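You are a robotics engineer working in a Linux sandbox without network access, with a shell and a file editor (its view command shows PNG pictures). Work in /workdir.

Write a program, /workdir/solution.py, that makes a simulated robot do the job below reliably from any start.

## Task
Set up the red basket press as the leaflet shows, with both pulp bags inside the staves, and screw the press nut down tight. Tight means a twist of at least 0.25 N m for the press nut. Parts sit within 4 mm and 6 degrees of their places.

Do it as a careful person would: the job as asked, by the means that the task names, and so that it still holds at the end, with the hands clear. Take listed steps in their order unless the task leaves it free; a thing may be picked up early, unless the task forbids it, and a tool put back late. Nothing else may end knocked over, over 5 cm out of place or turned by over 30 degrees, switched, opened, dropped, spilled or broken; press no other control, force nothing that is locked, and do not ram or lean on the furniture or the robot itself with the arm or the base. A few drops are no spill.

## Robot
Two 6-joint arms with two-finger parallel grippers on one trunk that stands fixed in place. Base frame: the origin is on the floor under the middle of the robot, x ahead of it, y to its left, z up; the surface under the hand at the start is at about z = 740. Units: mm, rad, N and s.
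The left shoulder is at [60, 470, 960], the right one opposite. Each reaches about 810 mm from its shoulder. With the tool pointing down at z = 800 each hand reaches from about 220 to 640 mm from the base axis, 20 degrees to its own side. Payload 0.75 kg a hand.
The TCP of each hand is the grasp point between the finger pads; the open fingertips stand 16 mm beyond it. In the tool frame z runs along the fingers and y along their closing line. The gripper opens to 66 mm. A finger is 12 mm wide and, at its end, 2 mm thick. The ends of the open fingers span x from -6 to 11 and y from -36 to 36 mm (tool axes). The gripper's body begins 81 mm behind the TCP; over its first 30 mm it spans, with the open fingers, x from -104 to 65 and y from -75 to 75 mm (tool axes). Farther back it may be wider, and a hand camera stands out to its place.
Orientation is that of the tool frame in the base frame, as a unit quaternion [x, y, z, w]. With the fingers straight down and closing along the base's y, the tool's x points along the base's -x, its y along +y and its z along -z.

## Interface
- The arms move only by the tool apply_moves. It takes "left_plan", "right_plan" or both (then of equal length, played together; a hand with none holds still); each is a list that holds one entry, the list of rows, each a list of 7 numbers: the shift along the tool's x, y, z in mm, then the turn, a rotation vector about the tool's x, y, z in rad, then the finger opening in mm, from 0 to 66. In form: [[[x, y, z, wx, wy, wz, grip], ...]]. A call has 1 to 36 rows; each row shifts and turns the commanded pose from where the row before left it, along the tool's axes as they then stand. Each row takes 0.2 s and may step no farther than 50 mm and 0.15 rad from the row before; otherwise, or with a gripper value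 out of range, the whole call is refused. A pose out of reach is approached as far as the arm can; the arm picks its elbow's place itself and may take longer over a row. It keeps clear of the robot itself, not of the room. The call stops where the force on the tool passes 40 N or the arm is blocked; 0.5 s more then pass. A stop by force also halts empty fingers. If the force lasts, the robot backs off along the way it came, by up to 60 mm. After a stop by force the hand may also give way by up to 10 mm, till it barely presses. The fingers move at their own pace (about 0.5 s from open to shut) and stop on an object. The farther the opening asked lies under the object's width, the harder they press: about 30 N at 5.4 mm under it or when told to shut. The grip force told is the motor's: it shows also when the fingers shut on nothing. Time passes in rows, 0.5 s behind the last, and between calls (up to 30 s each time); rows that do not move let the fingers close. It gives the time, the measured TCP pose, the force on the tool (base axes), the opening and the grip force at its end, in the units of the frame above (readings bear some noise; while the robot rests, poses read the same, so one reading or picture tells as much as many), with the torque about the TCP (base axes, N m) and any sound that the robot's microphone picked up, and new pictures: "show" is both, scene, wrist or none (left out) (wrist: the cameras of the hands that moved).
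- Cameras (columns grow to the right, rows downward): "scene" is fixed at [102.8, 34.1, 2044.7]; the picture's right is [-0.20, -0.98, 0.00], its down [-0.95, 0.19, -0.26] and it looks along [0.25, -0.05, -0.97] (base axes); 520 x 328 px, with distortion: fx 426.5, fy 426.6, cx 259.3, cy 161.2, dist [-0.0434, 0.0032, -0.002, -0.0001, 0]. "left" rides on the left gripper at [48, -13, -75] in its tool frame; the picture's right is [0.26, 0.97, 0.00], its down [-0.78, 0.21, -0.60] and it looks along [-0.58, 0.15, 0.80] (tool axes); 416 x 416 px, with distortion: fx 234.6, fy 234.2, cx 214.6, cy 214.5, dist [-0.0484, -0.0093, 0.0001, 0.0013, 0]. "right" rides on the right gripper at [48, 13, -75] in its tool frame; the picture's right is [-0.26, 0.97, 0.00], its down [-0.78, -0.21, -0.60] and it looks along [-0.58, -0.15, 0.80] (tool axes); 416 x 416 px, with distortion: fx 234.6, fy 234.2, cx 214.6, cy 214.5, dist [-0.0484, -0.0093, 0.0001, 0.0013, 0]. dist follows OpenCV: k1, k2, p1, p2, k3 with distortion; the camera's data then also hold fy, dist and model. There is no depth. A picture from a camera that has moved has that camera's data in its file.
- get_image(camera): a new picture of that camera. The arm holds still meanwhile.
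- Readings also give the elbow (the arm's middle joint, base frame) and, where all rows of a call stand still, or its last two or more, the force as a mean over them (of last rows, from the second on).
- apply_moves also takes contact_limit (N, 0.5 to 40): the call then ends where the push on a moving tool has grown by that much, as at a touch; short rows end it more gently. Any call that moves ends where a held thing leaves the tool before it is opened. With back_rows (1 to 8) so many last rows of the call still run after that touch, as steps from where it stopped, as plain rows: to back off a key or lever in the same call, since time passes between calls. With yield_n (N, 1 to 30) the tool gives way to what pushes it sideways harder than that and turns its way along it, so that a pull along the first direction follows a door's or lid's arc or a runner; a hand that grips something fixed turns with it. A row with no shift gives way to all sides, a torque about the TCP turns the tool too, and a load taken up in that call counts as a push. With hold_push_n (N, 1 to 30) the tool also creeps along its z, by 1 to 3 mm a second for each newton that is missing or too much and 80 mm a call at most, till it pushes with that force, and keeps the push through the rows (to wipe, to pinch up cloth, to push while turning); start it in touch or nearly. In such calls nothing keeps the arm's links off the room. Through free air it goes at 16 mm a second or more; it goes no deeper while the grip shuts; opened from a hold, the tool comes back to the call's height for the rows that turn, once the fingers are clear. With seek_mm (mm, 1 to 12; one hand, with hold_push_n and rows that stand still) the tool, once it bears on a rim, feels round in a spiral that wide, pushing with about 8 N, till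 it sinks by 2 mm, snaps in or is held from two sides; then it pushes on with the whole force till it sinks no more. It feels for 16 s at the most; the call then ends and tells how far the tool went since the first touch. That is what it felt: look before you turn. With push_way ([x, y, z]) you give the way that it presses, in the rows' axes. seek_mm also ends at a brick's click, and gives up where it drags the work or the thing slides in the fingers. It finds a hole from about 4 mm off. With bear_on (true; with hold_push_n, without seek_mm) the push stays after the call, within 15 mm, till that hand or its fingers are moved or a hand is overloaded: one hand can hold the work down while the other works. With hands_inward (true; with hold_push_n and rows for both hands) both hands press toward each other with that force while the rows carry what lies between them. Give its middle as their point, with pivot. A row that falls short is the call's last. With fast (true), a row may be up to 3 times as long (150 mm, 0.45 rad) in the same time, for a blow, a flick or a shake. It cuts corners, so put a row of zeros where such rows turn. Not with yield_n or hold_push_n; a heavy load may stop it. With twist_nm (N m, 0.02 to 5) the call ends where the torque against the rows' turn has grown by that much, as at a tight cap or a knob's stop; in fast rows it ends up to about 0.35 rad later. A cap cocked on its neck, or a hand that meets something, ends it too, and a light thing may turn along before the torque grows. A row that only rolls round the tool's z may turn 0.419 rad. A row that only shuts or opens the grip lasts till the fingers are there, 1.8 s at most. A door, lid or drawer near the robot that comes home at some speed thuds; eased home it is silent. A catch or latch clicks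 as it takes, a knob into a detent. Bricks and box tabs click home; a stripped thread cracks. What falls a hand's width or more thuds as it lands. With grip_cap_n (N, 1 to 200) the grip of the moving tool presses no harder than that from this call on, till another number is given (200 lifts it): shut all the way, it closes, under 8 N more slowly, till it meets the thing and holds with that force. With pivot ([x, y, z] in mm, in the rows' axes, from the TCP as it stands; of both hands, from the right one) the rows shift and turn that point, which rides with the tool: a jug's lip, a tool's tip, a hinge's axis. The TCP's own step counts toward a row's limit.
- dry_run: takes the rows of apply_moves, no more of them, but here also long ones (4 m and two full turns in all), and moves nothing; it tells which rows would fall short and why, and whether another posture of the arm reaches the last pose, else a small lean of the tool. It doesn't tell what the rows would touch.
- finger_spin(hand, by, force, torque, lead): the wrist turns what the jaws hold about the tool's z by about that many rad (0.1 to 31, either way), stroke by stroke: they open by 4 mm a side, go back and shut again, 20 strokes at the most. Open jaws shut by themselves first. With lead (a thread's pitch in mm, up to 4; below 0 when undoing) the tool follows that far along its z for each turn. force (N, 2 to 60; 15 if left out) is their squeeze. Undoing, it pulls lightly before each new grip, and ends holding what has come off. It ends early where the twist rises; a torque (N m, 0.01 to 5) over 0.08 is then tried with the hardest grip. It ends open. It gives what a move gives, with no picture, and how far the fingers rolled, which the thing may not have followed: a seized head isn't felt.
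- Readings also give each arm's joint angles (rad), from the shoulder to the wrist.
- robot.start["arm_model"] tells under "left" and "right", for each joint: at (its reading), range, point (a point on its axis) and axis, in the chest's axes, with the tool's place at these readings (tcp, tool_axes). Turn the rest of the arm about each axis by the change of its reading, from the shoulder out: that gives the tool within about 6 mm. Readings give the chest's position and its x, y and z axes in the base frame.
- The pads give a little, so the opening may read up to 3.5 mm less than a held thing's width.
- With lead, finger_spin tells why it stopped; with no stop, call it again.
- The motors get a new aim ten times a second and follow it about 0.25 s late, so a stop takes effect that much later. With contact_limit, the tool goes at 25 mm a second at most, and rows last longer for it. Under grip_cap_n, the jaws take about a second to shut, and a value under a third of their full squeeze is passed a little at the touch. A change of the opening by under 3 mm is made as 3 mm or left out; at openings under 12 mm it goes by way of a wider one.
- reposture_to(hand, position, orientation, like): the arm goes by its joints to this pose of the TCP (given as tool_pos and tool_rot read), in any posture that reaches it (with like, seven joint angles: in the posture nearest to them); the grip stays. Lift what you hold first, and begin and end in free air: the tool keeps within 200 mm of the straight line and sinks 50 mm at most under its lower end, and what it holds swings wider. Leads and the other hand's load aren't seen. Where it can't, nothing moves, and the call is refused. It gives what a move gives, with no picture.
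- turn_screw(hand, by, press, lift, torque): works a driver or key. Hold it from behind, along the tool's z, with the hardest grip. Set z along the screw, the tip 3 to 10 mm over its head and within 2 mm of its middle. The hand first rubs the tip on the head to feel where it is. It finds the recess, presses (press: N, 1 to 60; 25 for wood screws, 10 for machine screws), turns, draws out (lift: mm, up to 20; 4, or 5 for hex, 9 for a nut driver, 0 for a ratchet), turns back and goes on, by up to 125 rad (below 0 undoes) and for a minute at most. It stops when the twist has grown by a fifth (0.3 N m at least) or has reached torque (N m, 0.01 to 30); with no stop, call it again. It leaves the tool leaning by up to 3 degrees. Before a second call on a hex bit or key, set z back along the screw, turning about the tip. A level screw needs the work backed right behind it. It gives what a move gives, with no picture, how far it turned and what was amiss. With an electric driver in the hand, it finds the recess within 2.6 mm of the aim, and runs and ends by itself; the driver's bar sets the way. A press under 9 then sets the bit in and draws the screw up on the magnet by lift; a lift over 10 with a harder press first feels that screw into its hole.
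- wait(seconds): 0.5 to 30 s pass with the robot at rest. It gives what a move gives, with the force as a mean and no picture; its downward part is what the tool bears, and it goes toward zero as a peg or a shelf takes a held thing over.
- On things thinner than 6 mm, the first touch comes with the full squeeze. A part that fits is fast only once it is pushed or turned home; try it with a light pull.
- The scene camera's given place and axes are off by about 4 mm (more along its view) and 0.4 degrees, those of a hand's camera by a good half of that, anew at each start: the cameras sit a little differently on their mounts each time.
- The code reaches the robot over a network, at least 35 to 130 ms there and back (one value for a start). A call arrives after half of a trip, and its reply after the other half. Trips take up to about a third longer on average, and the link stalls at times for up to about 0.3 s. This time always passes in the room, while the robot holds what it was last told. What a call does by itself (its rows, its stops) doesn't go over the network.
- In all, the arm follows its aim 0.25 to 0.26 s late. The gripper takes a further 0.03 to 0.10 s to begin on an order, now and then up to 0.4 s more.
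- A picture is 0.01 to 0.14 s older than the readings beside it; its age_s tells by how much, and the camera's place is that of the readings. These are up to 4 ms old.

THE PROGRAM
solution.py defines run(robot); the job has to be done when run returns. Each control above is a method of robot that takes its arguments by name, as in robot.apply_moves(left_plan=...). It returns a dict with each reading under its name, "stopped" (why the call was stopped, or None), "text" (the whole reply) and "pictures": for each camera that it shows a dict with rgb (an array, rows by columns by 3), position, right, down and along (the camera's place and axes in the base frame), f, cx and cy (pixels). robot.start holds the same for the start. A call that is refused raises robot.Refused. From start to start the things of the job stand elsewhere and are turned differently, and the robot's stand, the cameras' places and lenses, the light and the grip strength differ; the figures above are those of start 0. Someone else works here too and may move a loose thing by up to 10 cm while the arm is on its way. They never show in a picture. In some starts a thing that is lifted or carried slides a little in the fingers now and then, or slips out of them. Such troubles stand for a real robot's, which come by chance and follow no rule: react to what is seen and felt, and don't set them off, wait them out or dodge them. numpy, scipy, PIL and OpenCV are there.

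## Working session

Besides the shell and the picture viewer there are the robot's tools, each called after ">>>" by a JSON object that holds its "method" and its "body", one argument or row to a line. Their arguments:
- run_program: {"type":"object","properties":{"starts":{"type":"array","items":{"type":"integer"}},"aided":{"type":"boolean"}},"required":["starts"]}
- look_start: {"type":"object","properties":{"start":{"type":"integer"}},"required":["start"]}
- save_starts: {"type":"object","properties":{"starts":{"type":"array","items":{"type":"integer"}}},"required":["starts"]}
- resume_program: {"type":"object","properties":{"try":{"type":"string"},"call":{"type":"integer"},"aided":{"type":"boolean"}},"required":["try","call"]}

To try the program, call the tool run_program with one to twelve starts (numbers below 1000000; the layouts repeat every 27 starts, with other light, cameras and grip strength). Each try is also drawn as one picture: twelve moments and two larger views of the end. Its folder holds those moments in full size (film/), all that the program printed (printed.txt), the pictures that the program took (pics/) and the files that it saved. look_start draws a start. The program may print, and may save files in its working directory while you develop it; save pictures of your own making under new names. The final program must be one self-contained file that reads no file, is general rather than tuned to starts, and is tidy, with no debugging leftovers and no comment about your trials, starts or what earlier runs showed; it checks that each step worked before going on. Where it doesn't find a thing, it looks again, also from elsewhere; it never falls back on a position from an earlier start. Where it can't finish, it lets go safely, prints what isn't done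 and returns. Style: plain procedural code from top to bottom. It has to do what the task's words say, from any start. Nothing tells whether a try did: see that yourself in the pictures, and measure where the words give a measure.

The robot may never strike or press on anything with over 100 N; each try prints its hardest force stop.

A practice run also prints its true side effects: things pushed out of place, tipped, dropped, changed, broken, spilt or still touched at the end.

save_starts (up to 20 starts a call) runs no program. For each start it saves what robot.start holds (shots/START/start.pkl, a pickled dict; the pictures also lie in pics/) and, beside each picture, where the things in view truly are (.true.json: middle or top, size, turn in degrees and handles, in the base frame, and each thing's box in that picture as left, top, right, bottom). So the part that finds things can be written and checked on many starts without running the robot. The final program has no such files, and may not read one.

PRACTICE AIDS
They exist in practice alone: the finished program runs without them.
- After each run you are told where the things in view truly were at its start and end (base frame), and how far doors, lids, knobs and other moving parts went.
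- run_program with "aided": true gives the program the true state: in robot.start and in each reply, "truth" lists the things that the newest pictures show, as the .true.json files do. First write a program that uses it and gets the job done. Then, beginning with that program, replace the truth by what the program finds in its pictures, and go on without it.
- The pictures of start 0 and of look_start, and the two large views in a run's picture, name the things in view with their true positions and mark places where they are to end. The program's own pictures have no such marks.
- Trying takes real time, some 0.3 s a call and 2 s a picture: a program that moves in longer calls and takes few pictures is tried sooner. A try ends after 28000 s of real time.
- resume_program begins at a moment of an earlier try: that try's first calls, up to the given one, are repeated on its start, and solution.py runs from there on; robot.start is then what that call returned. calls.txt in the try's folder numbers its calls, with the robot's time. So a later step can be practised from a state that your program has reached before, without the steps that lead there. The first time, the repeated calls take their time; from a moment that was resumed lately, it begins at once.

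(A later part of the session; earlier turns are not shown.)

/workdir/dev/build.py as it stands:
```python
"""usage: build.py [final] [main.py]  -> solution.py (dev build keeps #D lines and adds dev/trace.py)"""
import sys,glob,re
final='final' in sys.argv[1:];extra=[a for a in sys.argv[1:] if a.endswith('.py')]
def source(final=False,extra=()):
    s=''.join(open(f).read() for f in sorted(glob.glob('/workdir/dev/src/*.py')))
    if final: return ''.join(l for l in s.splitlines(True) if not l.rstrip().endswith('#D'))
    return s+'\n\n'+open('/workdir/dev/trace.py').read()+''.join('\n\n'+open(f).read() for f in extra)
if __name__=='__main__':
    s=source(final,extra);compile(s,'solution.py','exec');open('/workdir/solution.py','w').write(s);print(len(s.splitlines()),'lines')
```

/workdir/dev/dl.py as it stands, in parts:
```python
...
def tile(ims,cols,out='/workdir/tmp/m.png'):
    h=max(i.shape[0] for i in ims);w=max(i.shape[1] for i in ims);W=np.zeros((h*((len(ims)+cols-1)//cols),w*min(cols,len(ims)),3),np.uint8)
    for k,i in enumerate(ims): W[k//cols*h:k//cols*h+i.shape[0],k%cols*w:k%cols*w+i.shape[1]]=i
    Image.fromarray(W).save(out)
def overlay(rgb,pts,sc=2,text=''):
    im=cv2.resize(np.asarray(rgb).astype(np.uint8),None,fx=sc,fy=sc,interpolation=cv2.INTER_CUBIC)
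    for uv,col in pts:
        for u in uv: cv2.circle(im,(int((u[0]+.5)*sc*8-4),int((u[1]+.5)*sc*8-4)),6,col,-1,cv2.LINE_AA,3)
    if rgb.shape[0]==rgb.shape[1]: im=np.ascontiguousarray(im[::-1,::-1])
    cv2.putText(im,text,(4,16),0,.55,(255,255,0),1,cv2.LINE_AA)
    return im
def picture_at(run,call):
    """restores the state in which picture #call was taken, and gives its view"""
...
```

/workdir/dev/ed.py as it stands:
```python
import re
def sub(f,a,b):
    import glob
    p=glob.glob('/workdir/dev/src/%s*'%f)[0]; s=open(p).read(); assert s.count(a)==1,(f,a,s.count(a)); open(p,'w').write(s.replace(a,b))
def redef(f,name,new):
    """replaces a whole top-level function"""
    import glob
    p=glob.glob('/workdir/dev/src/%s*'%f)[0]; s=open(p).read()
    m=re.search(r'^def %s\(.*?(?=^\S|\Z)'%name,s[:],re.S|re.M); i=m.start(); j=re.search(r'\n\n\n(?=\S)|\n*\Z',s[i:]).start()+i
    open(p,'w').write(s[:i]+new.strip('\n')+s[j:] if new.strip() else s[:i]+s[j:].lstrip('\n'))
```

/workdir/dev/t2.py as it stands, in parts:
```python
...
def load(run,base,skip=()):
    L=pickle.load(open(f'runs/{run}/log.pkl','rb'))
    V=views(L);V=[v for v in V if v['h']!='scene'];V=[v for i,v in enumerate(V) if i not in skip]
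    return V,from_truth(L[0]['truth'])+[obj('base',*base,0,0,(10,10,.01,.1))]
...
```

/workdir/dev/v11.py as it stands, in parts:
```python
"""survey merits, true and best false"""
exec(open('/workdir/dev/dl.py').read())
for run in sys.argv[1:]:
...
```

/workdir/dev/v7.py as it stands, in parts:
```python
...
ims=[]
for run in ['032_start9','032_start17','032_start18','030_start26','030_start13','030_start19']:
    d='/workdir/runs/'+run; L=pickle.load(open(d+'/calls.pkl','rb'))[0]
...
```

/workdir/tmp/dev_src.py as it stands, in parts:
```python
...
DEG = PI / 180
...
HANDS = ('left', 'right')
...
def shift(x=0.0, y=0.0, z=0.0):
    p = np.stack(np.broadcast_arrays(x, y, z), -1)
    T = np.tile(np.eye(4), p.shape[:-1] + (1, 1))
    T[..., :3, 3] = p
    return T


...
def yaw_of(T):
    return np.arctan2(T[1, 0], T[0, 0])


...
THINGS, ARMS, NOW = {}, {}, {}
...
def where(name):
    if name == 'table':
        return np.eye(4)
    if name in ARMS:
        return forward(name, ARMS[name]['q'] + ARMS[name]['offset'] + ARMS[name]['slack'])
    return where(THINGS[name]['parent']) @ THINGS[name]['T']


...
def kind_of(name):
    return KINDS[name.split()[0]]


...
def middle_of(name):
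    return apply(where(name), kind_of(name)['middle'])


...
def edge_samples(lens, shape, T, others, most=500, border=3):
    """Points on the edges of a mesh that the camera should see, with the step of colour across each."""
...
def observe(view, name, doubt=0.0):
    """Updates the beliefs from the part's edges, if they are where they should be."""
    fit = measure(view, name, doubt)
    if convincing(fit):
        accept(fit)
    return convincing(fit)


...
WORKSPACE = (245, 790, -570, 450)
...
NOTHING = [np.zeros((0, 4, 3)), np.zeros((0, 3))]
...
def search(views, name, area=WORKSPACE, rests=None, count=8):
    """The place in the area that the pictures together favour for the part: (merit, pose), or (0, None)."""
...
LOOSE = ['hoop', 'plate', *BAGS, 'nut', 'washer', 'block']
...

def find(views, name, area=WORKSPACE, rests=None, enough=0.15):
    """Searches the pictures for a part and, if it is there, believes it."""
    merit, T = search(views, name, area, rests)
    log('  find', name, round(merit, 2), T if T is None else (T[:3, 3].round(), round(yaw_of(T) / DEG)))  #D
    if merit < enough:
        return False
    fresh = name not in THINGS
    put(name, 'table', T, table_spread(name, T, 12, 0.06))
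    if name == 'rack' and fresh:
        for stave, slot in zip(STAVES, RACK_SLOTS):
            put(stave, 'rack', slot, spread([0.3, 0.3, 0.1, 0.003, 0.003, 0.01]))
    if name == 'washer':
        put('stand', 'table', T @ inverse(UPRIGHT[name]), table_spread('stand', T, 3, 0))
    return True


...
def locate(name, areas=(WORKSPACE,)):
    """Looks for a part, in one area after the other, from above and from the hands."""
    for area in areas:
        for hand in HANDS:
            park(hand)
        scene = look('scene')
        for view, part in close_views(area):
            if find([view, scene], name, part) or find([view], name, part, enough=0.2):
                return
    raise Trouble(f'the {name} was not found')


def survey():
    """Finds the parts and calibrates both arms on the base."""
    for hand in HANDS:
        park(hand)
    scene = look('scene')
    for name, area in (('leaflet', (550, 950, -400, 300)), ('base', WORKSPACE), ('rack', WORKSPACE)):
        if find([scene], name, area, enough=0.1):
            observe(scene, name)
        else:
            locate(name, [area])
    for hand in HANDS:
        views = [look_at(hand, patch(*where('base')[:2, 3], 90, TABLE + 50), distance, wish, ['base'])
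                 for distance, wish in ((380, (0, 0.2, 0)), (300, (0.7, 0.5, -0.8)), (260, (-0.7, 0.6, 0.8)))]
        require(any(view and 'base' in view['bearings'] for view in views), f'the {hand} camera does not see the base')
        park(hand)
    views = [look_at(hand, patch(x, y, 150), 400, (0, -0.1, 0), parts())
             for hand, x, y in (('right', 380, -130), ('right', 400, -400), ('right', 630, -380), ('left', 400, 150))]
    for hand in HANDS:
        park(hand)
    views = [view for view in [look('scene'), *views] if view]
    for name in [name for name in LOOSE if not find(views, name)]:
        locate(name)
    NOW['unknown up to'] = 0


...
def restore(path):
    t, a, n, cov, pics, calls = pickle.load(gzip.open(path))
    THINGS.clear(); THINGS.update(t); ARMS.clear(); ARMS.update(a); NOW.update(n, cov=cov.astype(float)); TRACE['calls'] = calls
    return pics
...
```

View /workdir/tmp/m.png

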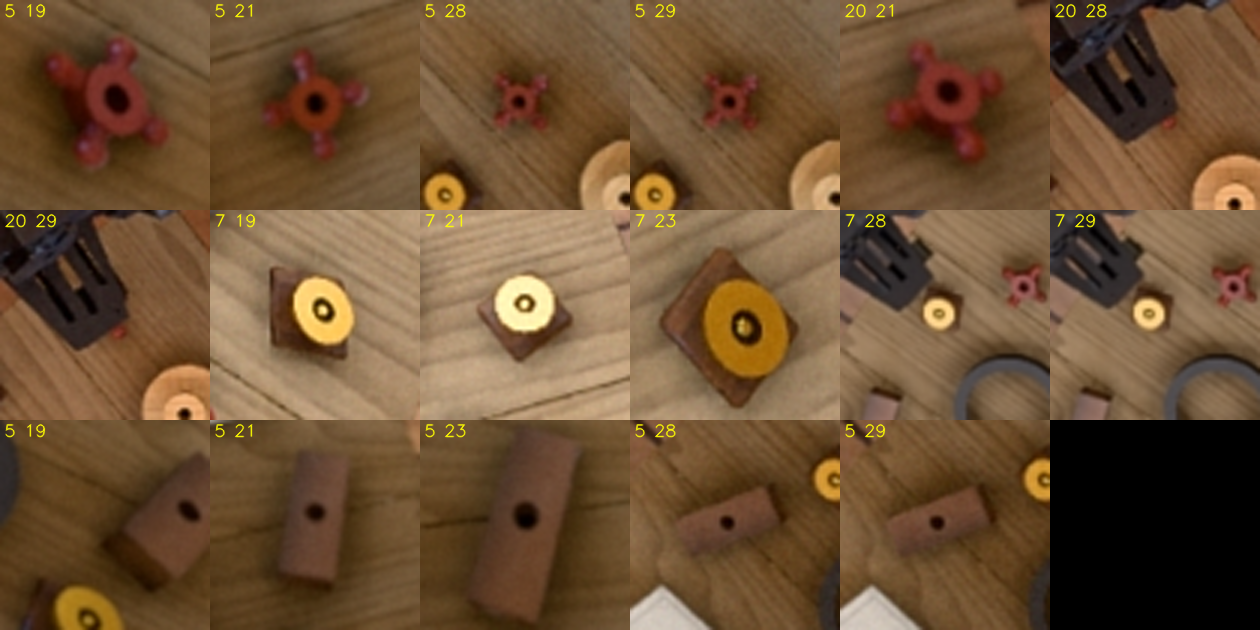

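```bash
cd /workdir; export OMP_NUM_THREADS=1 OPENBLAS_NUM_THREADS=1; cat > tmp/q.py <<'E'
exec(open('/workdir/dev/dl.py').read())
v=picture_at('032_start17',3); find([v],'leaflet',(550, 950, -400, 300)); observe(v,'leaflet'); print(where('leaflet'))
T=shift(479,-1,740); s=edge_samples(v,kind_of('base')['mesh'],T,NOTHING)
l=edge_samples(v,kind_of('leaflet')['mesh'],where('leaflet'),NOTHING)
tile([overlay(v['rgb'],[(s['uv'],(0,255,0)),(l['uv'],(255,0,255))],2)],1)
E
python tmp/q.py; head -12 runs/032_start17/log.txt | cut -c1-200
```

```text
[[  1.     0.08   0.   653.9 ]
 [ -0.08   1.    -0.    16.45]
 [ -0.     0.     1.   740.01]
 [  0.     0.     0.     1.  ]]
   move#1 left 11 lag [-11.4  -8.8   1.2  21.6  -1.6  -9.1] at [ 299.4  498.7 1086.9] F [ 1.7 -0.5  0.9] gap 66.0  
   move#2 right 15 lag [ 20.7  -7.1  -7.4 -29.5   4.3  20.5] at [ 298.9 -499.3 1084.7] F [1.8 1.  1.6] gap 66.0  
  picture #3 ['scene']
  find leaflet 0.39 (array([652.,  18., 740.]), -4)
   fit scene leaflet n=106 sh=0.61 m=0.84 s=0.1 [ 1.86 -1.99 -0.71  0.03  0.   -0.04] sw -0.01 
  find base 0.01 (array([389., 305., 740.]), -5)
  picture #4 ['scene']
   move#5 right 5 lag [ 20.    5.1 -15.2  -1.3   8.6  13.2] at [ 319.7 -413.8 1027.2] F [0.3 0.2 0.2] gap 66.0  
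  picture #6 ['right']
  find base 0 None
  find base 0 None
   move#7 right 10 lag [-14.2  -3.8 -10.8   2.2  -8.1   5.4] at [ 575.8 -410.8 1016.9] F [-4.2 -0.4 -1.7] gap 66.0  
```

View /workdir/tmp/m.png

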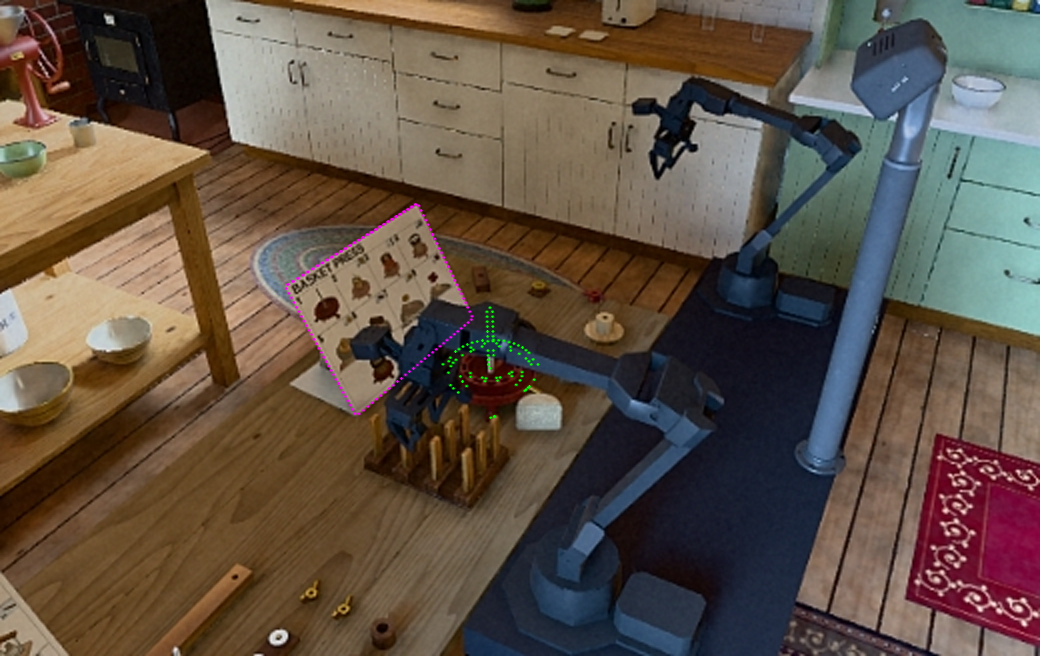

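```bash
cd /workdir; python - <<'E'
exec(open('dev/ed.py').read())
sub('6',"""def find(views, name, area=WORKSPACE, rests=None, enough=0.15):
    \"\"\"Searches the pictures for a part and, if it is there, believes it.\"\"\"
    merit, T = search(views, name, area, rests)
""","""def find(views, name, area=WORKSPACE, rests=None):
    \"\"\"Searches the pictures for a part and, if it is there, believes it.\"\"\"
    merit, T = search(views, name, np.clip(area, np.repeat(WORKSPACE[::2], 2), np.repeat(WORKSPACE[1::2], 2)), rests)
""")
sub('6',"    if merit < enough:\n","    if merit < {'nut': 0.12, 'washer': 0.12, 'bag': 0.22}.get(name.split()[0], 0.16) + 0.03 * (len(views) == 1):\n")
sub('6',"find([view], name, part, enough=0.2)","find([view], name, part)")
sub('6',"find([scene], name, area, enough=0.1)","find([scene], name, area)")
E
grep -h "find leaflet" runs/03[02]*/log.txt | cut -c1-60 | sort -k4 | sed -n '1p;$p'; python - <<'E'
import json,glob
import numpy as np
R={}
for s in range(27):
    seen={}
    for f in glob.glob(f'/workdir/shots/{s}/pics/*.true.json')+glob.glob(f'/workdir/shots/{s}/*.true.json'):
        d=json.load(open(f)); d=d if isinstance(d,list) else d.get('things',d)
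        for t in (d if isinstance(d,list) else d.values()): seen[t.get('name')]=t
    if s==0: print(list(seen), list(seen.values())[0])
E
```

```text
  find leaflet 0.38 (array([ 647., -187.,  740.]), 0)
  find leaflet 0.39 (array([722., -27., 740.]), 4)
['oak stave', 'pulp bag', 'iron hoop', 'pressing plate'] {'name': 'oak stave', 'centre': [601.0, 163.0, 803.0], 'size': [21.0, 10.0, 110.0], 'yaw': -94.0, 'tilt': 0, 'foot_top_z': [748.0, 858.0]}
```

```bash
cd /workdir; python - <<'E'
exec(open('dev/ed.py').read())
sub('6',"(550, 950, -400, 300)","(550, 790, -400, 300)")
E
export OMP_NUM_THREADS=1 OPENBLAS_NUM_THREADS=1; cat > dev/lay.py <<'E'
"""layouts from survey checkpoints"""
exec(open('/workdir/dev/dl.py').read())
def layout(s):
    for pat in ('runs/0[3-9]*_start%d/ck/survey*.gz'%s,'runs/030_start%d/ck/end*.gz'%s,'runs/032_start%d/ck/end*.gz'%s):
        f=sorted(glob.glob('/workdir/'+pat))
        if f: return f[-1]
if __name__=='__main__' and len(sys.argv)==1:
  for s in range(27):
    f=layout(s)
    if not f: print(s,'-'); continue
    restore(f); print('%2d'%s,' '.join('%s(%d,%d%s)'%(n[:2],*middle_of(n)[:2],',%d'%(yaw_of(where(n))/DEG) if n[:2] in('ba','bl','ra') and n!='base' else '') for n in ['base','leaflet','rack']+LOOSE if n in THINGS))
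E
python dev/lay.py
```

```text
 0 ba(489,-51) le(744,-166) ra(509,218,-4) ho(561,-226) pl(393,-205) ba(469,77,-75) ba(312,-54,39) nu(345,-391) wa(350,-305) bl(548,-397,69)
1 -
 2 ba(547,55) le(762,-59) ra(551,279,-3)
 3 ba(488,-3) le(745,-133) ra(564,256,22) ho(503,-188) pl(341,-215) ba(334,-90,34) ba(325,111,-101) nu(287,-330) wa(433,-340) bl(577,-372,147)
 4 ba(485,-47) le(760,-154) ra(444,189,20) ho(554,-257) pl(346,-269) ba(322,-106,-170) ba(368,10,-43) nu(346,-378) wa(460,-410) bl(591,-394,84)
 5 ba(480,-51) le(718,-195) ra(404,214,-4) ho(501,-242) pl(331,-247) ba(286,-112,-165) ba(305,24,-170) wa(450,-359)
 6 ba(533,-46) le(750,-45) ra(500,219,-5) ho(552,-257) pl(352,-203) ba(374,-14,-28) ba(332,236,-179) nu(386,-382) wa(478,-403) bl(571,-412,121)
 7 ba(488,-47) le(730,-134) ra(436,224,-9) ho(498,-279) pl(302,-249) ba(323,-7,149) ba(340,-119,35) nu(361,-351) bl(615,-396,106)
 8 ba(489,-4) le(712,-37) ra(531,275,3)
 9 ba(489,-3) le(745,-28) ra(494,277,19) ho(481,-221) pl(308,-251) ba(305,-17,-3) ba(268,244,-163) nu(346,-389) wa(539,-365) bl(723,-371,-13)
10 ba(488,-52) le(725,-64) ra(430,205,-23) ho(527,-291) pl(358,-199) ba(335,-87,98) ba(276,16,161) nu(332,-319) wa(451,-413) bl(589,-429,133)
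11 ba(491,-102) le(737,-163) ra(473,183,8)
12 ba(483,-98) le(746,-247) ra(395,136,2) ho(517,-263) pl(337,-296) ba(356,-189,107) ba(296,-56,113) nu(344,-465) wa(448,-445) bl(538,-454,60)
13 ba(587,0) le(850,-105) ra(505,229,-5)
14 ba(489,-147) le(745,-212) ra(458,79,9) ho(534,-318) pl(338,-374) ba(287,138,-7) ba(310,-160,148) nu(286,-498) wa(363,-488) bl(462,-514,24)
15 ba(537,45) le(796,-18) ra(435,234,-4) ho(585,-141) pl(365,-304) ba(355,-36,116) ba(344,58,-75) nu(425,-180) wa(473,-297) bl(588,-296,120)
16 ba(534,-149) le(750,-170) ra(445,106,-2)
17 ba(490,4) le(727,5) ra(446,259,0) ho(525,-161) pl(337,-286) ba(326,71,-59) ba(318,-109,-62) nu(418,-414) wa(556,-376) bl(704,-348,36)
18 ba(489,2) le(764,-81) ra(504,268,30) ho(535,-164) pl(313,-202) ba(340,-71,-102) ba(308,67,9) nu(332,-356) wa(458,-357) bl(653,-372,6)
19 ba(489,100) le(739,-51) ra(527,365,29)
20 ba(485,-102) le(745,-139) ra(473,178,-18) ho(530,-294) pl(330,-353) ba(319,4,109) ba(297,-174,127) wa(482,-499) bl(703,-429,150)
21 ba(535,59) le(785,4) ra(504,321,3) ho(519,-168) pl(372,-171) ba(378,-33,-139) ba(358,121,71) nu(401,-294) wa(486,-282) bl(699,-316,71)
22 -
23 -
24 ba(541,46) le(761,-127) ra(542,321,-21)
25 ba(483,-4) le(727,-117) ra(398,260,-8)
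26 ba(532,-153) le(774,-306) ra(498,110,-21)
```

```bash
cd /workdir; for s in 10 12 15 21; do echo "-- $s"; grep -E "TURNING|STROKE|WRENCH|^NUT|twist_nm|STEP (scr|tig)|== +turned|left the tool" runs/032_start$s/log.txt | sed 's/  */ /g; s/\[ /[/g' | awk '{a[NR]=$0} END{for(i=1;i<=NR;i++) if(i<=9||i>NR-22) print a[i]}' | cut -c1-190 | grep -v "^NUT False" | sed "s/{'twist_nm': //; s/move#//" | head -$([ $s = 12 -o $s = 15 ] && echo 40 || echo 5); done
```

```text
-- 10
== turned [-0. 0.4 11.3 0.7 -0.1 -90.1] sd [0.9 0.77 0.88 0.33 0.32 0.32]
STEP screwing the nut down
TURNING [('left', np.float64(15.4), 65, -60), ('right', np.float64(4.3), 40, 45)]
NUT True [0.06 -0.15 189.94 -0.08 0.07 -43.2 ]
 632 right 20 lag [2.8 11.8 -7.2 5.9 4.8 -4.6] at [471.2 -52.2 961.9] F [-2. -3.4 1. ] gap 27.4 0.35} 
-- 12
 586 right 17 lag [353.5 -133.4 -21.4 46.4 -55.5 878.7] at [552.3 -273.7 894.4] F [0.4 -0.7 -1.3] gap 0.0 STOP stopped in row 7 (right hand): the held thing left the tool; the commanded
MISHAP #586 the right arm was stopped (stopped in row 7 (right hand): the held thing left the tool; the commanded pose is now the measured one)
== turned [1.6 -0.7 11.2 0.4 -0.4 -89.7] sd [0.91 0.82 0.78 0.42 0.38 0.36]
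STEP screwing the nut down
TURNING [('left', np.float64(inf), 20, 0), ('right', np.float64(2.7), 30, 30)]
NUT True [0.09 -0.34 190.24 0.2 0.05 -79.41]
 690 right 20 lag [-0.8 16. -12.3 3.3 1.6 -1.7] at [465.9 -99.8 960. ] F [-3.7 -4.5 -0.3] gap 27.3 0.35} 
STROKE 0 -71 [0.06, -0.13, 0.1] 27.3 None
 695 right 20 lag [2.4 10.8 -1.5 -5.9 -6.7 1.4] at [466.6 -99.7 959.3] F [-8.1 -7.5 2.3] gap 27.3 0.35} 
STROKE 21 -90 [0.31, -0.16, 0.09] 27.3 None
NUT True [0.14 -0.22 180.46 0.07 0.02 -60.15]
 825 right 20 lag [2.2 13.8 -5.8 -1. -1.5 7.5] at [466.8 -99.9 950.2] F [-5.1 -5.9 3.8] gap 27.3 0.35} 
STROKE 22 -90 [0.18, 0.08, 0.08] 27.3 None
NUT True [0.14 -0.19 180.17 -0.03 -0.09 -59.88]
 832 right 20 lag [139.9 193.1 -287.7 -399.1 436.3 1077.8] at [466.7 -99.9 953.7] F [-0.9 -0.5 3.7] gap 25.4 0.35} STOP stopped in row 10 (right hand): the torque grew by t
STROKE 23 -41 [-0.05, -0.01, -0.32] 25.4 stopped in row 10 (right hand): the torque grew by the amount asked; the commanded pose is now the measured one
NUT True [-0.03 -0.24 180.23 0.07 0.01 8.82]
STEP tightening the nut
TURNING [('left', np.float64(inf), 0, 9), ('right', np.float64(1.4), 55, 9)]
NUT True [0.1 -0.12 180.08 0.15 -0.15 8.93]
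 844 right 11 lag [79.9 77.6 -127.2 153.9 291.6 61.5] at [464.9 -99.6 939.7] F [2.3 -0.5 -1.8] gap 56.1 0.6} STOP stopped in row 4 (right hand): the torque grew by the amou
WRENCH True 56.1 [0.1, 0.06, 0.1] stopped in row 4 (right hand): the torque grew by the amount asked; the commanded pose is now the measured one
NUT True [-0.07 -0.22 180.2 -0.04 0.07 4.57]
NUT True [-0.1 -0.14 180.12 -0.01 -0.04 4.93]
 854 right 11 lag [89.4 99. -161.1 166.4 345.6 71.1] at [464.6 -99.6 939.1] F [-1. -1.3 3.1] gap 56.3 0.6} STOP stopped in row 3 (right hand): the torque grew by the amount
WRENCH True 56.3 [0.05, -0.03, -0.02] stopped in row 3 (right hand): the torque grew by the amount asked; the commanded pose is now the measured one
NUT True [-0.13 -0.2 180.14 -0.13 0.26 3.94]
NUT True [-0.01 -0.16 180.06 -0.13 -0.03 3.9 ]
 865 right 11 lag [89.3 103.3 -174.2 193.3 358.3 52.2] at [466.9 -99. 940.6] F [-4. -3.8 4.4] gap 56.1 0.6} STOP stopped in row 3 (right hand): the torque grew by the amoun
WRENCH True 56.1 [0.23, 0.12, 0.1] stopped in row 3 (right hand): the torque grew by the amount asked; the commanded pose is now the measured one
NUT True [-0.25 -0.22 180.04 -0.26 0.66 2.51]
-- 15
== turned [-0.1 0.1 10.2 0. 0.2 -90.4] sd [0.91 0.74 0.93 0.34 0.34 0.41]
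STEP screwing the nut down
TURNING [('left', np.float64(8.1), 50, -45), ('right', np.float64(inf), 20, 0)]
NUT True [-0.07 -0.11 190.09 0.05 0.07 -134.9 ]
 667 left 20 lag [4.2 14.7 -12. 0.4 7.7 1.1] at [519.1 48.3 963.3] F [-3.7 1.8 0.6] gap 27.1 0.35} 
STROKE 0 -90 [0.0, -0.24, 0.08] 27.1 None
 672 left 20 lag [3.3 18.3 -15.4 -1.9 7.8 2.3] at [519.2 49.4 963.6] F [-5.3 4.4 1.1] gap 27.1 0.35} 
STROKE 1 -90 [0.04, -0.19, 0.03] 27.1 None
NUT True [-0.12 -0.11 189.26 0.06 -0.16 -135.82]
 828 left 20 lag [6.2 20.1 -22.8 1.8 21.1 10.7] at [519. 47.9 953.7] F [-1.7 0.2 0.3] gap 27.1 0.35} 
STROKE 26 -88 [-0.01, 0.15, 0.21] 27.1 None
NUT True [-0.25 -0.08 179.83 0.03 -0.08 -129.93]
 834 left 20 lag [284.4 227.9 -369.4 -1428.5 619.2 2081.4] at [516. 49.3 956.9] F [2.9 -2.9 -2.7] gap 25.7 0.35} STOP stopped in row 8 (left hand): the torque grew by the a
STROKE 27 -36 [-0.03, -0.04, 0.19] 25.7 stopped in row 8 (left hand): the torque grew by the amount asked; the commanded pose is now the measured one
STEP tightening the nut
TURNING [('left', np.float64(2.2), 60, -45), ('right', np.float64(10.0), 60, 45)]
NUT True [-0.08 0.09 180.25 -0.06 0.06 -44.99]
 846 left 11 lag [113.7 -13.8 21.5 -3190.3 -135.8 3415. ] at [521.2 46.9 939.8] F [-2.3 1.4 2.6] gap 55.8 0.6} STOP stopped in row 3 (left hand): the torque grew by the amo
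WRENCH True 55.8 [0.06, -0.07, -0.06] stopped in row 3 (left hand): the torque grew by the amount asked; the commanded pose is now the measured one
NUT True [-0.05 0.06 180.23 -0.09 -0.42 -46.1 ]
NUT True [-0.05 0.06 180.24 0.05 -0.2 -47.43]
 857 left 11 lag [93.3 -3.7 2. -3216.8 26.4 3411.3] at [521. 47. 939.6] F [1.1 -0.8 0.4] gap 56.1 0.6} STOP stopped in row 5 (left hand): the torque grew by the amount aske
WRENCH True 56.1 [-0.01, -0.06, -0.22] stopped in row 5 (left hand): the torque grew by the amount asked; the commanded pose is now the measured one
NUT True [-0.04 -0.04 180.24 -0.06 -0.45 -49.51]
TURNING [('left', np.float64(2.2), 60, -51), ('right', np.float64(9.0), 60, 39)]
TURNING [('left', np.float64(2.1), 60, -51), ('right', np.float64(10.0), 60, 39)]
NUT True [-0.04 0.11 180.06 -0.03 -0.2 -50.94]
 873 left 11 lag [135.8 4.4 -7.5 -3247.9 41.6 3501.1] at [519.8 47.7 939.7] F [4.1 -2. -1.8] gap 55.4 0.6} STOP stopped in row 3 (left hand): the torque grew by the amount 
WRENCH True 55.4 [0.01, -0.05, -0.2] stopped in row 3 (left hand): the torque grew by the amount asked; the commanded pose is now the measured one
NUT True [0.01 0.04 180.15 0.03 -0.04 -50.83]
-- 21
== turned [-0.3 0.9 10.8 -0.1 -0.1 -90.2] sd [0.9 0.75 0.9 0.33 0.33 0.37]
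STEP screwing the nut down
TURNING [('left', np.float64(7.8), 45, -45), ('right', np.float64(inf), 20, 0)]
NUT True [0.09 0.05 190.21 -0.22 0.06 -137.12]
 999 left 20 lag [3.4 11.7 -13.2 2.2 5.4 -2. ] at [519. 63.3 961.7] F [-4.3 4.1 -2.9] gap 27.3 0.35} 
```

```bash
cd /workdir; for s in 10 12 15 21; do echo "-- $s"; grep -B3 -A5 -E "== +turned" runs/032_start$s/log.txt | sed 's/  */ /g; s/\[ /[/g' | cut -c1-170; done; grep -l "left the tool" runs/0*/log.txt | tr '\n' ' '
```

```text
-- 10
== stirred [0.3 0.1 11.5 0.9 -0.1 -0.2] sd [0.37 0.4 0.39 0.27 0.27 0.27]
 move#621 right 38 lag [5.5 31.9 -32.9 -3.4 32.6 23.3] at [469.2 -52.2 961.2] F [-6.3 -7. 4.9] gap 27.3 
 move#622 right 38 lag [1.3 21.3 -14.6 5. 9.6 -3.6] at [469.2 -52.2 961.3] F [-6.1 -7.2 4.4] gap 27.3 
== turned [-0. 0.4 11.3 0.7 -0.1 -90.1] sd [0.9 0.77 0.88 0.33 0.32 0.32]
 move#623 right 2 lag [5.9 4.4 -5.6 -3.4 0.9 7. ] at [470.4 -52.8 957.3] F [-1.6 -4.3 1.8] gap 45.0 
 move#624 right 5 lag [4.2 -15.5 -33.1 -2.8 13.1 -3.6] at [468.2 -54.3 981.5] F [-1.4 -2.2 -3.7] gap 45.3 
 picture #625 ['right']
 fit right base None
 fit right rack None
-- 12
== stirred [0.9 1.2 11.5 0.8 -0.6 0.2] sd [0.46 0.47 0.43 0.38 0.35 0.32]
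 move#680 right 38 lag [4.1 19.7 -11.4 3.2 8.1 27.1] at [466.5 -100.1 960.8] F [-6.3 -7.3 6.6] gap 27.3 
 move#681 right 38 lag [4. 17.7 -7.8 3.8 4. 9.1] at [466.5 -100.2 960.8] F [-4.4 -4.9 7.2] gap 27.3 
== turned [1.6 -0.7 11.2 0.4 -0.4 -89.7] sd [0.91 0.82 0.78 0.42 0.38 0.36]
 move#682 right 2 lag [1. -3.5 -5.5 -5.3 6.9 -8. ] at [466.2 -97.6 952.8] F [-0.7 -2. 1. ] gap 45.1 
 move#683 right 8 lag [-0.2 -4. -9.2 -5. 5.8 -9.6] at [465.4 -95.3 981. ] F [-3.6 -3.9 -1.2] gap 45.1 
 picture #684 ['right']
 fit right base n=32 sh=0.04 m=0.52 s=0.3 [-0.72 0.14 -0.24 0.01 0.09 0.01] sw -0.05 NO
 fit right rack None
-- 15
== stirred [0.5 -0.4 10.4 -0.1 -1. -0. ] sd [0.43 0.48 0.49 0.31 0.3 0.38]
 move#657 left 38 lag [5.7 16. -2.5 -13.8 -0.6 27.7] at [519.4 47.5 964.2] F [-9. 7.4 1.1] gap 27.1 
 move#658 left 38 lag [2.7 8.1 10.8 -6.8 -15.5 11.1] at [519.4 47.6 964.2] F [-6.5 6. 1. ] gap 27.1 
== turned [-0.1 0.1 10.2 0. 0.2 -90.4] sd [0.91 0.74 0.93 0.34 0.34 0.41]
 move#659 left 2 lag [4. 12. -10. -1.2 6.6 4.8] at [519.7 47. 963.6] F [-3.9 2.6 -0.3] gap 45.2 
 move#660 left 6 lag [3.4 -16.3 -8. 6.8 3.2 -11.2] at [519.8 46.3 990.4] F [0.3 -0.5 -1.6] gap 45.2 
 picture #661 ['left']
 fit left base None
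 fit left rack None
-- 21
== stirred [0.5 0. 10.7 0. -0.7 0. ] sd [0.4 0.5 0.46 0.29 0.29 0.34]
 move#988 left 38 lag [3.5 26.9 -25.7 -4.7 16.4 16.4] at [519.1 63. 962.6] F [-4.2 2.4 -3.6] gap 27.3 
 move#989 left 38 lag [1.2 17.5 -8.7 -0.5 -1.5 1. ] at [519.1 63. 962.6] F [-5.8 4.8 -3.6] gap 27.3 
== turned [-0.3 0.9 10.8 -0.1 -0.1 -90.2] sd [0.9 0.75 0.9 0.33 0.33 0.37]
 move#990 left 2 lag [3.2 12.9 -5.3 6.5 5.4 3.8] at [519.6 61.3 964.9] F [-2.9 1.6 -1. ] gap 45.2 
 move#991 left 6 lag [2.8 -4.4 -4.4 6.7 0.5 -7.1] at [519.4 60.8 998.7] F [-0.2 0.2 -2.2] gap 45.2 
 picture #992 ['left']
 fit left base None
 fit left rack None
runs/027_start1/log.txt runs/032_start12/log.txt runs/032_start15/log.txt runs/032_start18/log.txt runs/032_start21/log.txt runs/035_start6/log.txt 
```

```bash
cd /workdir; for s in 15 21; do grep -B6 -A2 "left the tool" runs/032_start$s/log.txt | sed 's/  */ /g; s/\[ /[/g' | cut -c1-190; done; ls runs/032_start15 runs/032_start15/film; tail -25 runs/032_start15/calls.txt | cut -c1-150 | head -5
```

```text
 move#678 left 20 lag [1.3 13.3 -14.5 8.1 5.9 -4.4] at [519.3 49. 961.8] F [-5. 2.8 0.1] gap 27.1 {'twist_nm': 0.35} 
STROKE 2 -89 [0.09, 0.05, 0.1] 27.1 None
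 move#679 left 2 lag [1.1 12.5 -8.4 6.2 2.1 -7.7] at [519.3 48.6 962.2] F [-3.9 3.6 0. ] gap 66.0 
 move#680 left 18 lag [-3.5 15.3 -10.8 -4.2 -0.2 1.7] at [517.4 47.7 972.6] F [-2.3 3.1 0.6] gap 66.0 
 move#681 left 7 lag [6.4 9.9 12.9 -7. -2.5 -0.9] at [517.2 45.1 964. ] F [0.7 -0.5 1.4] gap 66.0 
 settle left 0 [-0.24 1.58 -0.78]
 move#682 left 2 lag [-5.6 14. 12.3 -21.2 7.9 7. ] at [523.9 49.2 968.4] F [-0.5 1.2 2.4] gap 0.0 STOP stopped in row 2 (left hand): the held thing left the tool; the commanded pose is now t
 move#683 left 20 lag [-3.2 11. -1.1 4.9 -6.8 4.9] at [521.2 50.6 964.1] F [-3.3 2.7 1.1] gap 0.0 {'twist_nm': 0.35} 
STROKE 3 -90 [0.0, 0.03, 0.02] 0.0 None
 fit left hoop n=57 sh=0.09 m=0.71 s=0.8 [-0.41 -0.02 0.36 0. 0.03 0.07] sw -0.04 
 fit left plate n=7 sh=0.02 m=0.76 s=0.3 [-0.19 0.15 -0.07 0. 0.03 0.04] sw 0.01 NO
 fit left nut n=244 sh=0.47 m=0.74 s=0.8 [0.04 0.16 0.02 -0.06 -0.32 -0.07] sw 0.12 
NUT True [0.06 -0.11 188.38 -0.4 -0.08 -134.87]
 move#1020 left 7 lag [5.3 9.3 17.9 -2.3 -7.1 -1.9] at [518.4 60.8 964.3] F [-0.2 -1. 1.3] gap 65.9 
 settle left 0 [-0.72 1.08 -1.48]
 move#1021 left 2 lag [-3.8 11.8 21.4 -13.3 -6.3 -3.1] at [523.7 64.9 968.4] F [-1.7 0.9 0.8] gap 0.0 STOP stopped in row 1 (left hand): the held thing left the tool; the commanded pose is n
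 move#1022 left 20 lag [-4.2 11.9 -0.1 8.1 0.4 -6.3] at [522.6 64.8 965.4] F [-3.4 3.2 3.4] gap 0.0 {'twist_nm': 0.35} 
STROKE 4 -90 [0.02, -0.03, 0.03] 0.0 None
runs/032_start15:
calls.pkl
calls.txt
ck
film
film.png
log.txt
pics
printed.txt
solution.py

runs/032_start15/film:
00_0s.png
01_44s.png
02_130s.png
03_201s.png
04_313s.png
05_432s.png
06_665s.png
07_911s.png
08_1128s.png
09_1328s.png
10_1636s.png
11_1878s.png
853 1764.1 s apply_moves
854 1766.1 s apply_moves
855 1767.7 s apply_moves
856 1768.8 s apply_moves
857 1771.2 s apply_moves
```

```bash
cd /workdir; grep -B3 "left the tool" runs/027_start1/log.txt | cut -c1-140 | head -8; for s in 15 21; do awk '/STEP the block/,/STEP the washer/' runs/032_start$s/log.txt | grep -E "PLAN|==|MISHAP|fit .* block" | sed 's/  */ /g; s/\[ /[/g; s/ sd .*//; s/sw.*//' | cut -c1-100 | grep -v sighted | head -$([ $s = 15 ] && echo 62 || echo 34); done
```

```text
   fit right plate n=34 sh=0.07 m=0.67 s=0.1 [-0.    0.04  0.03  0.    0.01 -0.02] sw 0.02 
   fit right nut n=213 sh=0.41 m=0.74 s=0.2 [ 0.07  0.04  0.05  0.03 -0.02 -0.06] sw 0.05 
NUT [180.03  35.01] hand [  2.7   2.4 182.1  -0.   -0.5  -1.6] [0.01, 0.17, 0.14] [0.3, 0.3, 4.0] 26.2
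   move#764 right 3 lag [-2.2 -2.4 12.4 -8.9  3.4 15.9] at [ 512.6 -100.9  958.1] F [1.  0.7 1.3] gap 0.0 {'twist_nm': 3} STOP stopped in ro
CMD -18 stopped in row 3 (right hand): the held thing left the tool; the commanded pose is now the measured one
PLAN #515 block right pick cost 11.7 t50 z19 w36
 fit right block n=167 sh=0.59 m=0.64 s=6.5 [-3.47 -0.78 -0.99 -0.06 0.05 -0.13] 
 fit right block n=298 sh=0.96 m=0.79 s=1.6 [-0.15 -0.2 -1.92 -0.19 -0.13 -0.16] 
 fit right block n=298 sh=0.96 m=0.79 s=0.6 [-0.14 -0.18 -1.93 -0.19 -0.13 -0.17] 
PLAN #525 block right held cost 7.9 t50 z19 w35
 fit right block n=292 sh=0.94 m=0.73 s=0.2 [-0.07 0.19 -0.06 -0.09 0.28 0.05] 
 fit right block n=291 sh=0.94 m=0.73 s=0.2 [-0.07 0.21 -0.07 -0.09 0.28 0.07] 
 fit right block n=292 sh=0.95 m=0.72 s=0.0 [0.01 0.06 -0.03 0. -0.03 0.03] 
== poised [0.3 0.3 48.9 0.3 -0.4 0.3]
== pushed [1.2 0.6 41.3 1. -0.8 0.1]
== stirred [0.6 0.5 44.6 1.2 -1. 0.3]
== pushed [2. 0.8 41.5 1.1 -1.1 -0.1]
== stirred [0.3 -0.4 39.3 0.7 -0.9 0.2]
== pushed [0.8 0.2 38.9 0.8 -1.2 0.1]
 fit right block n=293 sh=0.95 m=0.73 s=1.2 [-0.01 -0.31 0.11 -0.9 0.01 -0.08] 
== poised [-0.6 -0.7 44. 0.1 -0.3 0.4]
== pushed [-0.9 -0.7 32.8 0.2 -0.1 0. ]
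== pushed [-0.9 -0.4 33.2 0.3 -0.2 0.1]
 fit right block n=297 sh=0.96 m=0.73 s=0.0 [-0. -0.01 0. -0.01 -0.04 0.02] 
== poised [0. 0.9 41.7 0.2 0.3 -0.2]
== pushed [0.8 2.1 42. 0.7 -0.3 -0.1]
== stirred [-1.8 3.2 41.6 0.6 -0.3 0. ]
== pushed [-1.8 3.2 41.6 0.6 -0.3 0. ]
== stirred [-0.2 2.4 42.2 0.6 -0.6 -0.3]
MISHAP #560 the block would not go in
PLAN #563 block right held cost 6.5 t51 z19 w35
 fit right block n=291 sh=0.94 m=0.74 s=0.0 [0.01 -0.07 0.05 -0.12 -0.03 -0.02] 
 fit right block n=291 sh=0.94 m=0.74 s=0.0 [0. -0.08 0.05 -0.12 -0.03 -0.02] 
 fit right block n=294 sh=0.95 m=0.75 s=0.0 [0.02 0.02 -0.02 -0.02 -0.05 -0.01] 
== poised [-0.7 0.5 47.3 0.4 -0.1 0.3]
== pushed [-0.4 1.1 41.6 0.6 -0.5 0.6]
== stirred [-1.6 0. 43.4 0.6 -0.6 0.6]
== pushed [-0.6 0.5 43.9 0.7 -0.9 0.3]
== stirred [-1.6 2.3 42.4 1.3 -1. 0.3]
 fit right block n=293 sh=0.95 m=0.76 s=0.1 [0.01 -0.05 0.02 -0.26 -0.01 -0. ] 
== poised [1.6 -2.4 43.6 0. 0. 0.2]
== pushed [1.8 -1.7 32.8 0.2 -0.1 0.3]
== pushed [0.9 -1.2 29.8 0.3 -0. 0.2]
== down [0.4 0. 9.1 0.4 0. 0.2]
 fit right block n=112 sh=0.43 m=0.50 s=1.5 [1.31 -0.62 -0.26 0.46 -0.11 0.21] 
== seated [1.3 -0.6 -0.2 0.4 -0.1 0.2]
PLAN #799 block right pick cost 8.1 t60 z19 w36
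 fit right block n=200 sh=0.75 m=0.57 s=1.5 [-5.73 2.55 0.09 0.17 -0.05 0.52] 
 fit right block n=211 sh=1.00 m=0.78 s=8.8 [-0.61 2.7 -1.43 -0.6 0.48 0.94] 
 fit right block n=210 sh=1.00 m=0.79 s=6.1 [-0.56 2.79 -1.52 -0.69 0.47 0.89] 
PLAN #808 block right held cost 3.9 t61 z21 w35
 fit right block n=272 sh=0.92 m=0.77 s=23.1 [0.18 0.42 -2.76 3.76 -0.94 -0.57] 
 fit right block n=270 sh=0.92 m=0.77 s=3.4 [0.2 0.46 -2.76 3.76 -0.94 -0.59] 
 fit right block n=269 sh=0.91 m=0.73 s=0.2 [-0.03 0.09 -0.12 0.08 -0.03 0.05] 
== poised [0. 1. 45.5 0.2 0.2 -0. ]
== pushed [-0.3 0.8 40.4 0.7 -0.1 0.1]
== stirred [-1. 1.1 38.5 0.5 -0.4 0.2]
== pushed [-0.4 1.3 38.6 0.5 -0.6 0.2]
== stirred [-0.7 1. 36.3 0.6 -0.2 0.1]
== pushed [-0. 0.9 36.7 0.8 -0.4 -0. ]
 fit right block n=263 sh=0.89 m=0.76 s=1.8 [0.07 -0.5 0.17 -1.07 0.06 -0.17] 
== poised [-0.2 -1.1 43.1 0.1 -0.2 0.4]
== pushed [0.6 -0.8 39.2 0.3 -0.6 0.2]
== stirred [-0.2 -1.8 35.3 0.1 -0.2 0.4]
== pushed [0.5 -1.8 35.5 0.2 -0.5 0.2]
== stirred [-0.6 -2. 34.4 0.2 -0.2 0.2]
 fit right block n=269 sh=0.91 m=0.71 s=0.1 [-0.03 0.05 -0.06 0.16 -0.07 0.12] 
== poised [-0.2 1.4 50.4 0.4 -0.2 0.3]
== pushed [1.6 2. 41.6 0.6 -0.9 -0.1]
== stirred [-1.4 4.5 41.4 1.5 -0.5 0.1]
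== pushed [-1. 4.9 41.4 1.5 -0.6 0.1]
== stirred [-3.5 5.7 41.6 1.3 -0.5 0.5]
MISHAP #848 the block would not go in
PLAN #850 block right held cost 6.4 t58 z23 w35
 fit right block n=270 sh=0.92 m=0.76 s=0.1 [0.03 -0.05 0.01 -0.23 -0.02 -0.03] 
 fit right block n=270 sh=0.92 m=0.76 s=0.0 [0.03 -0.04 0. -0.23 -0.02 -0.03] 
 fit right block n=269 sh=0.91 m=0.74 s=0.1 [0.04 -0. 0.03 0.04 0.01 -0.08] 
== poised [0.4 -0.4 46.2 0.1 -0.2 -0.1]
== pushed [1.1 0.1 41.3 0.4 -0.6 -0.2]
== stirred [-0.1 0.1 38.6 0.4 -0.4 0. ]
```

```bash
cd /workdir; awk '/STEP stave 1 of/,/STEP stave 2 of/' runs/032_start21/log.txt | grep -E "PLAN|==|MISHAP|fit .* stave" | sed 's/  */ /g; s/\[ /[/g; s/ sd .*//; s/sw -*[0-9.]*//' | cut -c1-100 | grep -v sighted | sed -n '5,62p'
```

```text
 fit right stave 5 n=110 sh=0.34 m=0.73 s=0.2 [0.12 0.76 0.73 0.03 0.06 0.32]  
PLAN #87 stave 5 right held cost 0.5 t55 z95 w9
 fit right stave 5 n=108 sh=0.24 m=0.78 s=8.6 [0.45 6.03 0.37 2.21 -0.16 -1.51]  
 fit right stave 5 n=108 sh=0.26 m=0.76 s=4.2 [1.5 13.37 -0.53 5.48 -0.53 -0.76]  
 fit right stave 5 n=107 sh=0.24 m=0.74 s=2.0 [0.34 0.91 0.12 0.15 -0.21 -0.77]  
 fit left stave 5 n=80 sh=0.20 m=0.79 s=21.4 [-1.35 -9.74 -0.41 -2.95 0.39 -1.3 ]  
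== poised [0. -0.1 30.2 0.2 0. 0.2]
== pushed [0.9 1.9 25.6 0.6 -0. -0. ]
== stirred [0.4 3.3 25.1 0.9 -0.2 -0.1]
== pushed [0.7 3.6 25.2 1. -0.2 -0.4]
== stirred [0.9 4.2 24.9 1.1 -0.3 -0.1]
 fit right stave 5 n=110 sh=0.24 m=0.63 s=5.5 [-0.53 0.81 0.65 0.4 0.32 -1.34]  
 fit left stave 5 n=56 sh=0.21 m=0.70 s=9.1 [-0.32 -1.53 -0.05 -0.34 0.01 0.6 ]  
 fit left stave 5 n=70 sh=0.30 m=0.72 s=10.8 [-0.12 0.23 0.02 0.67 -0.19 0.87]  
== poised [0.3 0.4 33.7 0.4 0. -0.2]
== pushed [0. 1.7 25.5 0.7 0. -0.1]
== stirred [0.8 3.1 25.7 1. -0.2 -0.2]
== pushed [0.9 3.3 25.5 1.2 -0.2 -0.2]
== stirred [0.8 4.3 25.1 1.4 0.1 -0.4]
 fit right stave 5 n=118 sh=0.25 m=0.66 s=6.0 [-0.11 0.74 0.41 0.38 0.14 -1.4 ]  
 fit left stave 5 n=77 sh=0.28 m=0.29 s=6.3 [2.23 2.07 0.86 0.69 -0.39 0.19]  NO
 fit left stave 5 n=103 sh=0.28 m=0.20 s=2.2 [0.11 0.77 -1.23 0.03 0.07 0.09]  NO
== poised [1.2 1.5 30.6 0.3 -0.1 -0.3]
== pushed [1.1 3.3 25.7 0.8 -0.2 -0.3]
== stirred [1.1 3.9 25.5 0.9 -0.1 -0.4]
== pushed [1.2 4. 25.5 0.9 -0.1 -0.4]
== stirred [0.7 4.9 25.4 1.2 0. -0. ]
MISHAP #133 the stave 5 would not go in
PLAN #136 stave 5 right held cost 1.9 t55 z94 w9
 fit right stave 5 n=121 sh=0.26 m=0.70 s=4.8 [-0.33 3.09 0.55 1.78 0.3 -1.03]  
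 fit right stave 5 n=122 sh=0.27 m=0.71 s=2.2 [0.03 7.43 1.07 4.37 0.05 -0.87]  
 fit right stave 5 n=117 sh=0.32 m=0.67 s=0.9 [0.3 0.72 -0.02 0.2 -0.16 0.15]  
 fit left stave 5 n=57 sh=0.29 m=0.71 s=6.9 [-0.41 -0.13 -0.34 -0.1 0.07 1.12]  
 fit left stave 5 n=69 sh=0.29 m=0.76 s=8.8 [-0.45 0.32 0.2 0.37 0.05 1.24]  
== poised [0.3 -0.3 30.1 0.1 0.1 -0.1]
== pushed [0.5 1.2 25.3 0.3 0.1 -0.3]
== stirred [-1.3 2.5 24.2 0.6 -0. -0.1]
== pushed [-0.9 2.9 24.1 0.8 -0.1 -0.3]
== stirred [-1.3 4.6 23.5 1.1 0.1 -0.3]
 fit right stave 5 n=120 sh=0.26 m=0.71 s=5.3 [1.81 -0.81 0.48 -0.56 -1.08 -1. ]  
 fit left stave 5 n=70 sh=0.28 m=0.74 s=13.0 [-0.69 -3.94 -0.11 -2.07 0.36 0.38]  
== poised [1.5 -2.5 29.5 0.3 -0.1 0.2]
== pushed [3.1 -2. 25.8 0.4 -0.4 -0.1]
== stirred [2.3 -0. 25.7 0.9 -0.3 -0. ]
== pushed [2.6 0.6 25.7 1. -0.2 -0.3]
== stirred [2.4 1.2 25.4 1. -0.4 -0.1]
 fit right stave 5 n=123 sh=0.26 m=0.69 s=4.0 [0.08 0.07 0.61 0.03 -0. -1.28]  
 fit left stave 5 n=87 sh=0.31 m=0.73 s=7.1 [-0.05 -0.16 -0.09 -0.54 0.19 0.83]  
== poised [-0.7 2.7 28.6 -0.2 0.1 -0.2]
== pushed [-0.1 4.9 26.2 0.2 -0. -0.3]
== stirred [-1.4 6.1 25.9 0.6 0.2 -0.2]
== pushed [-1.4 6.3 26. 0.7 0.1 -0. ]
== stirred [-0.6 7.2 25.5 1. -0.1 -0.1]
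MISHAP #178 the stave 5 would not go in
PLAN #180 stave 5 right held cost 1.5 t56 z93 w9
 fit right stave 5 n=125 sh=0.26 m=0.68 s=4.0 [-0.46 1.29 1.03 0.72 0.29 -1.04]  
 fit right stave 5 n=125 sh=0.26 m=0.68 s=1.3 [-0.18 5.37 1.53 2.97 0.14 -0.68]  
 fit right stave 5 n=119 sh=0.31 m=0.72 s=0.7 [0.25 0.9 -0.31 0.48 -0.17 -0.02]  
```

```bash
cd /workdir; export OMP_NUM_THREADS=1 OPENBLAS_NUM_THREADS=1; cat > tmp/q.py <<'E'
exec(open('/workdir/dev/dl.py').read())
for s in (21,15,9,17):
    L=pickle.load(open('/workdir/runs/032_start%d/calls.pkl'%s,'rb'))[0]
    for h in HANDS:
        q=np.array([r[h+'_joint angles'] for c,n,k,r in L if h+'_joint angles' in r]); cs=np.array([c for c,n,k,r in L if h+'_joint angles' in r])
        f=cs[q[:,5]<0.25]; print(s,h,'q5<0.25:',len(f),f[:1],f[-1:], 'min',q[:,5].min())
    if s==21:
        for c,n,k,r in L:
            if c in(88,92,100,110,140): print(c,r['right_joint angles'],r['left_joint angles'])
E
python tmp/q.py; awk '/STEP stave 1 of/,/STEP stave 2 of/' runs/032_start21/log.txt | grep -E "picture" | head -8 | tr '\n' ' '
```

```text
21 left q5<0.25: 47 [757] [1213] min -1.484
21 right q5<0.25: 0 [] [] min 0.34
88 [0.639, 0.895, 0.0, 0.901, 0.709, 0.59, -0.913] [0.452, 0.75, 0.0, 1.279, 1.489, 1.587, -2.079]
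92 [0.668, 0.89, 0.0, 0.934, 0.67, 0.597, -0.894] [0.452, 0.752, 0.0, 1.278, 1.489, 1.587, -2.079]
100 [0.654, 0.911, 0.0, 0.953, 0.876, 0.552, -1.124] [0.379, 1.136, 0.0, 0.695, 1.112, 1.098, -0.843]
110 [0.658, 0.915, 0.0, 0.925, 0.78, 0.597, -1.025] [0.517, 0.88, 0.0, 0.674, 0.508, 1.201, -1.772]
140 [0.651, 0.934, 0.0, 0.826, 0.695, 0.696, -0.969] [0.483, 0.843, 0.0, 1.002, 0.703, 0.901, -1.998]
15 left q5<0.25: 17 [846] [877] min 0.131
15 right q5<0.25: 0 [] [] min 0.3
9 left q5<0.25: 0 [] [] min 0.365
9 right q5<0.25: 0 [] [] min 0.606
17 left q5<0.25: 0 [] [] min 0.627
17 right q5<0.25: 0 [] [] min 0.553
  picture #75 ['left']   picture #82 ['right']   picture #89 ['right']   picture #93 ['right']   picture #95 ['left']   picture #104 ['right']   picture #106 ['left']   picture #108 ['left'] 
```

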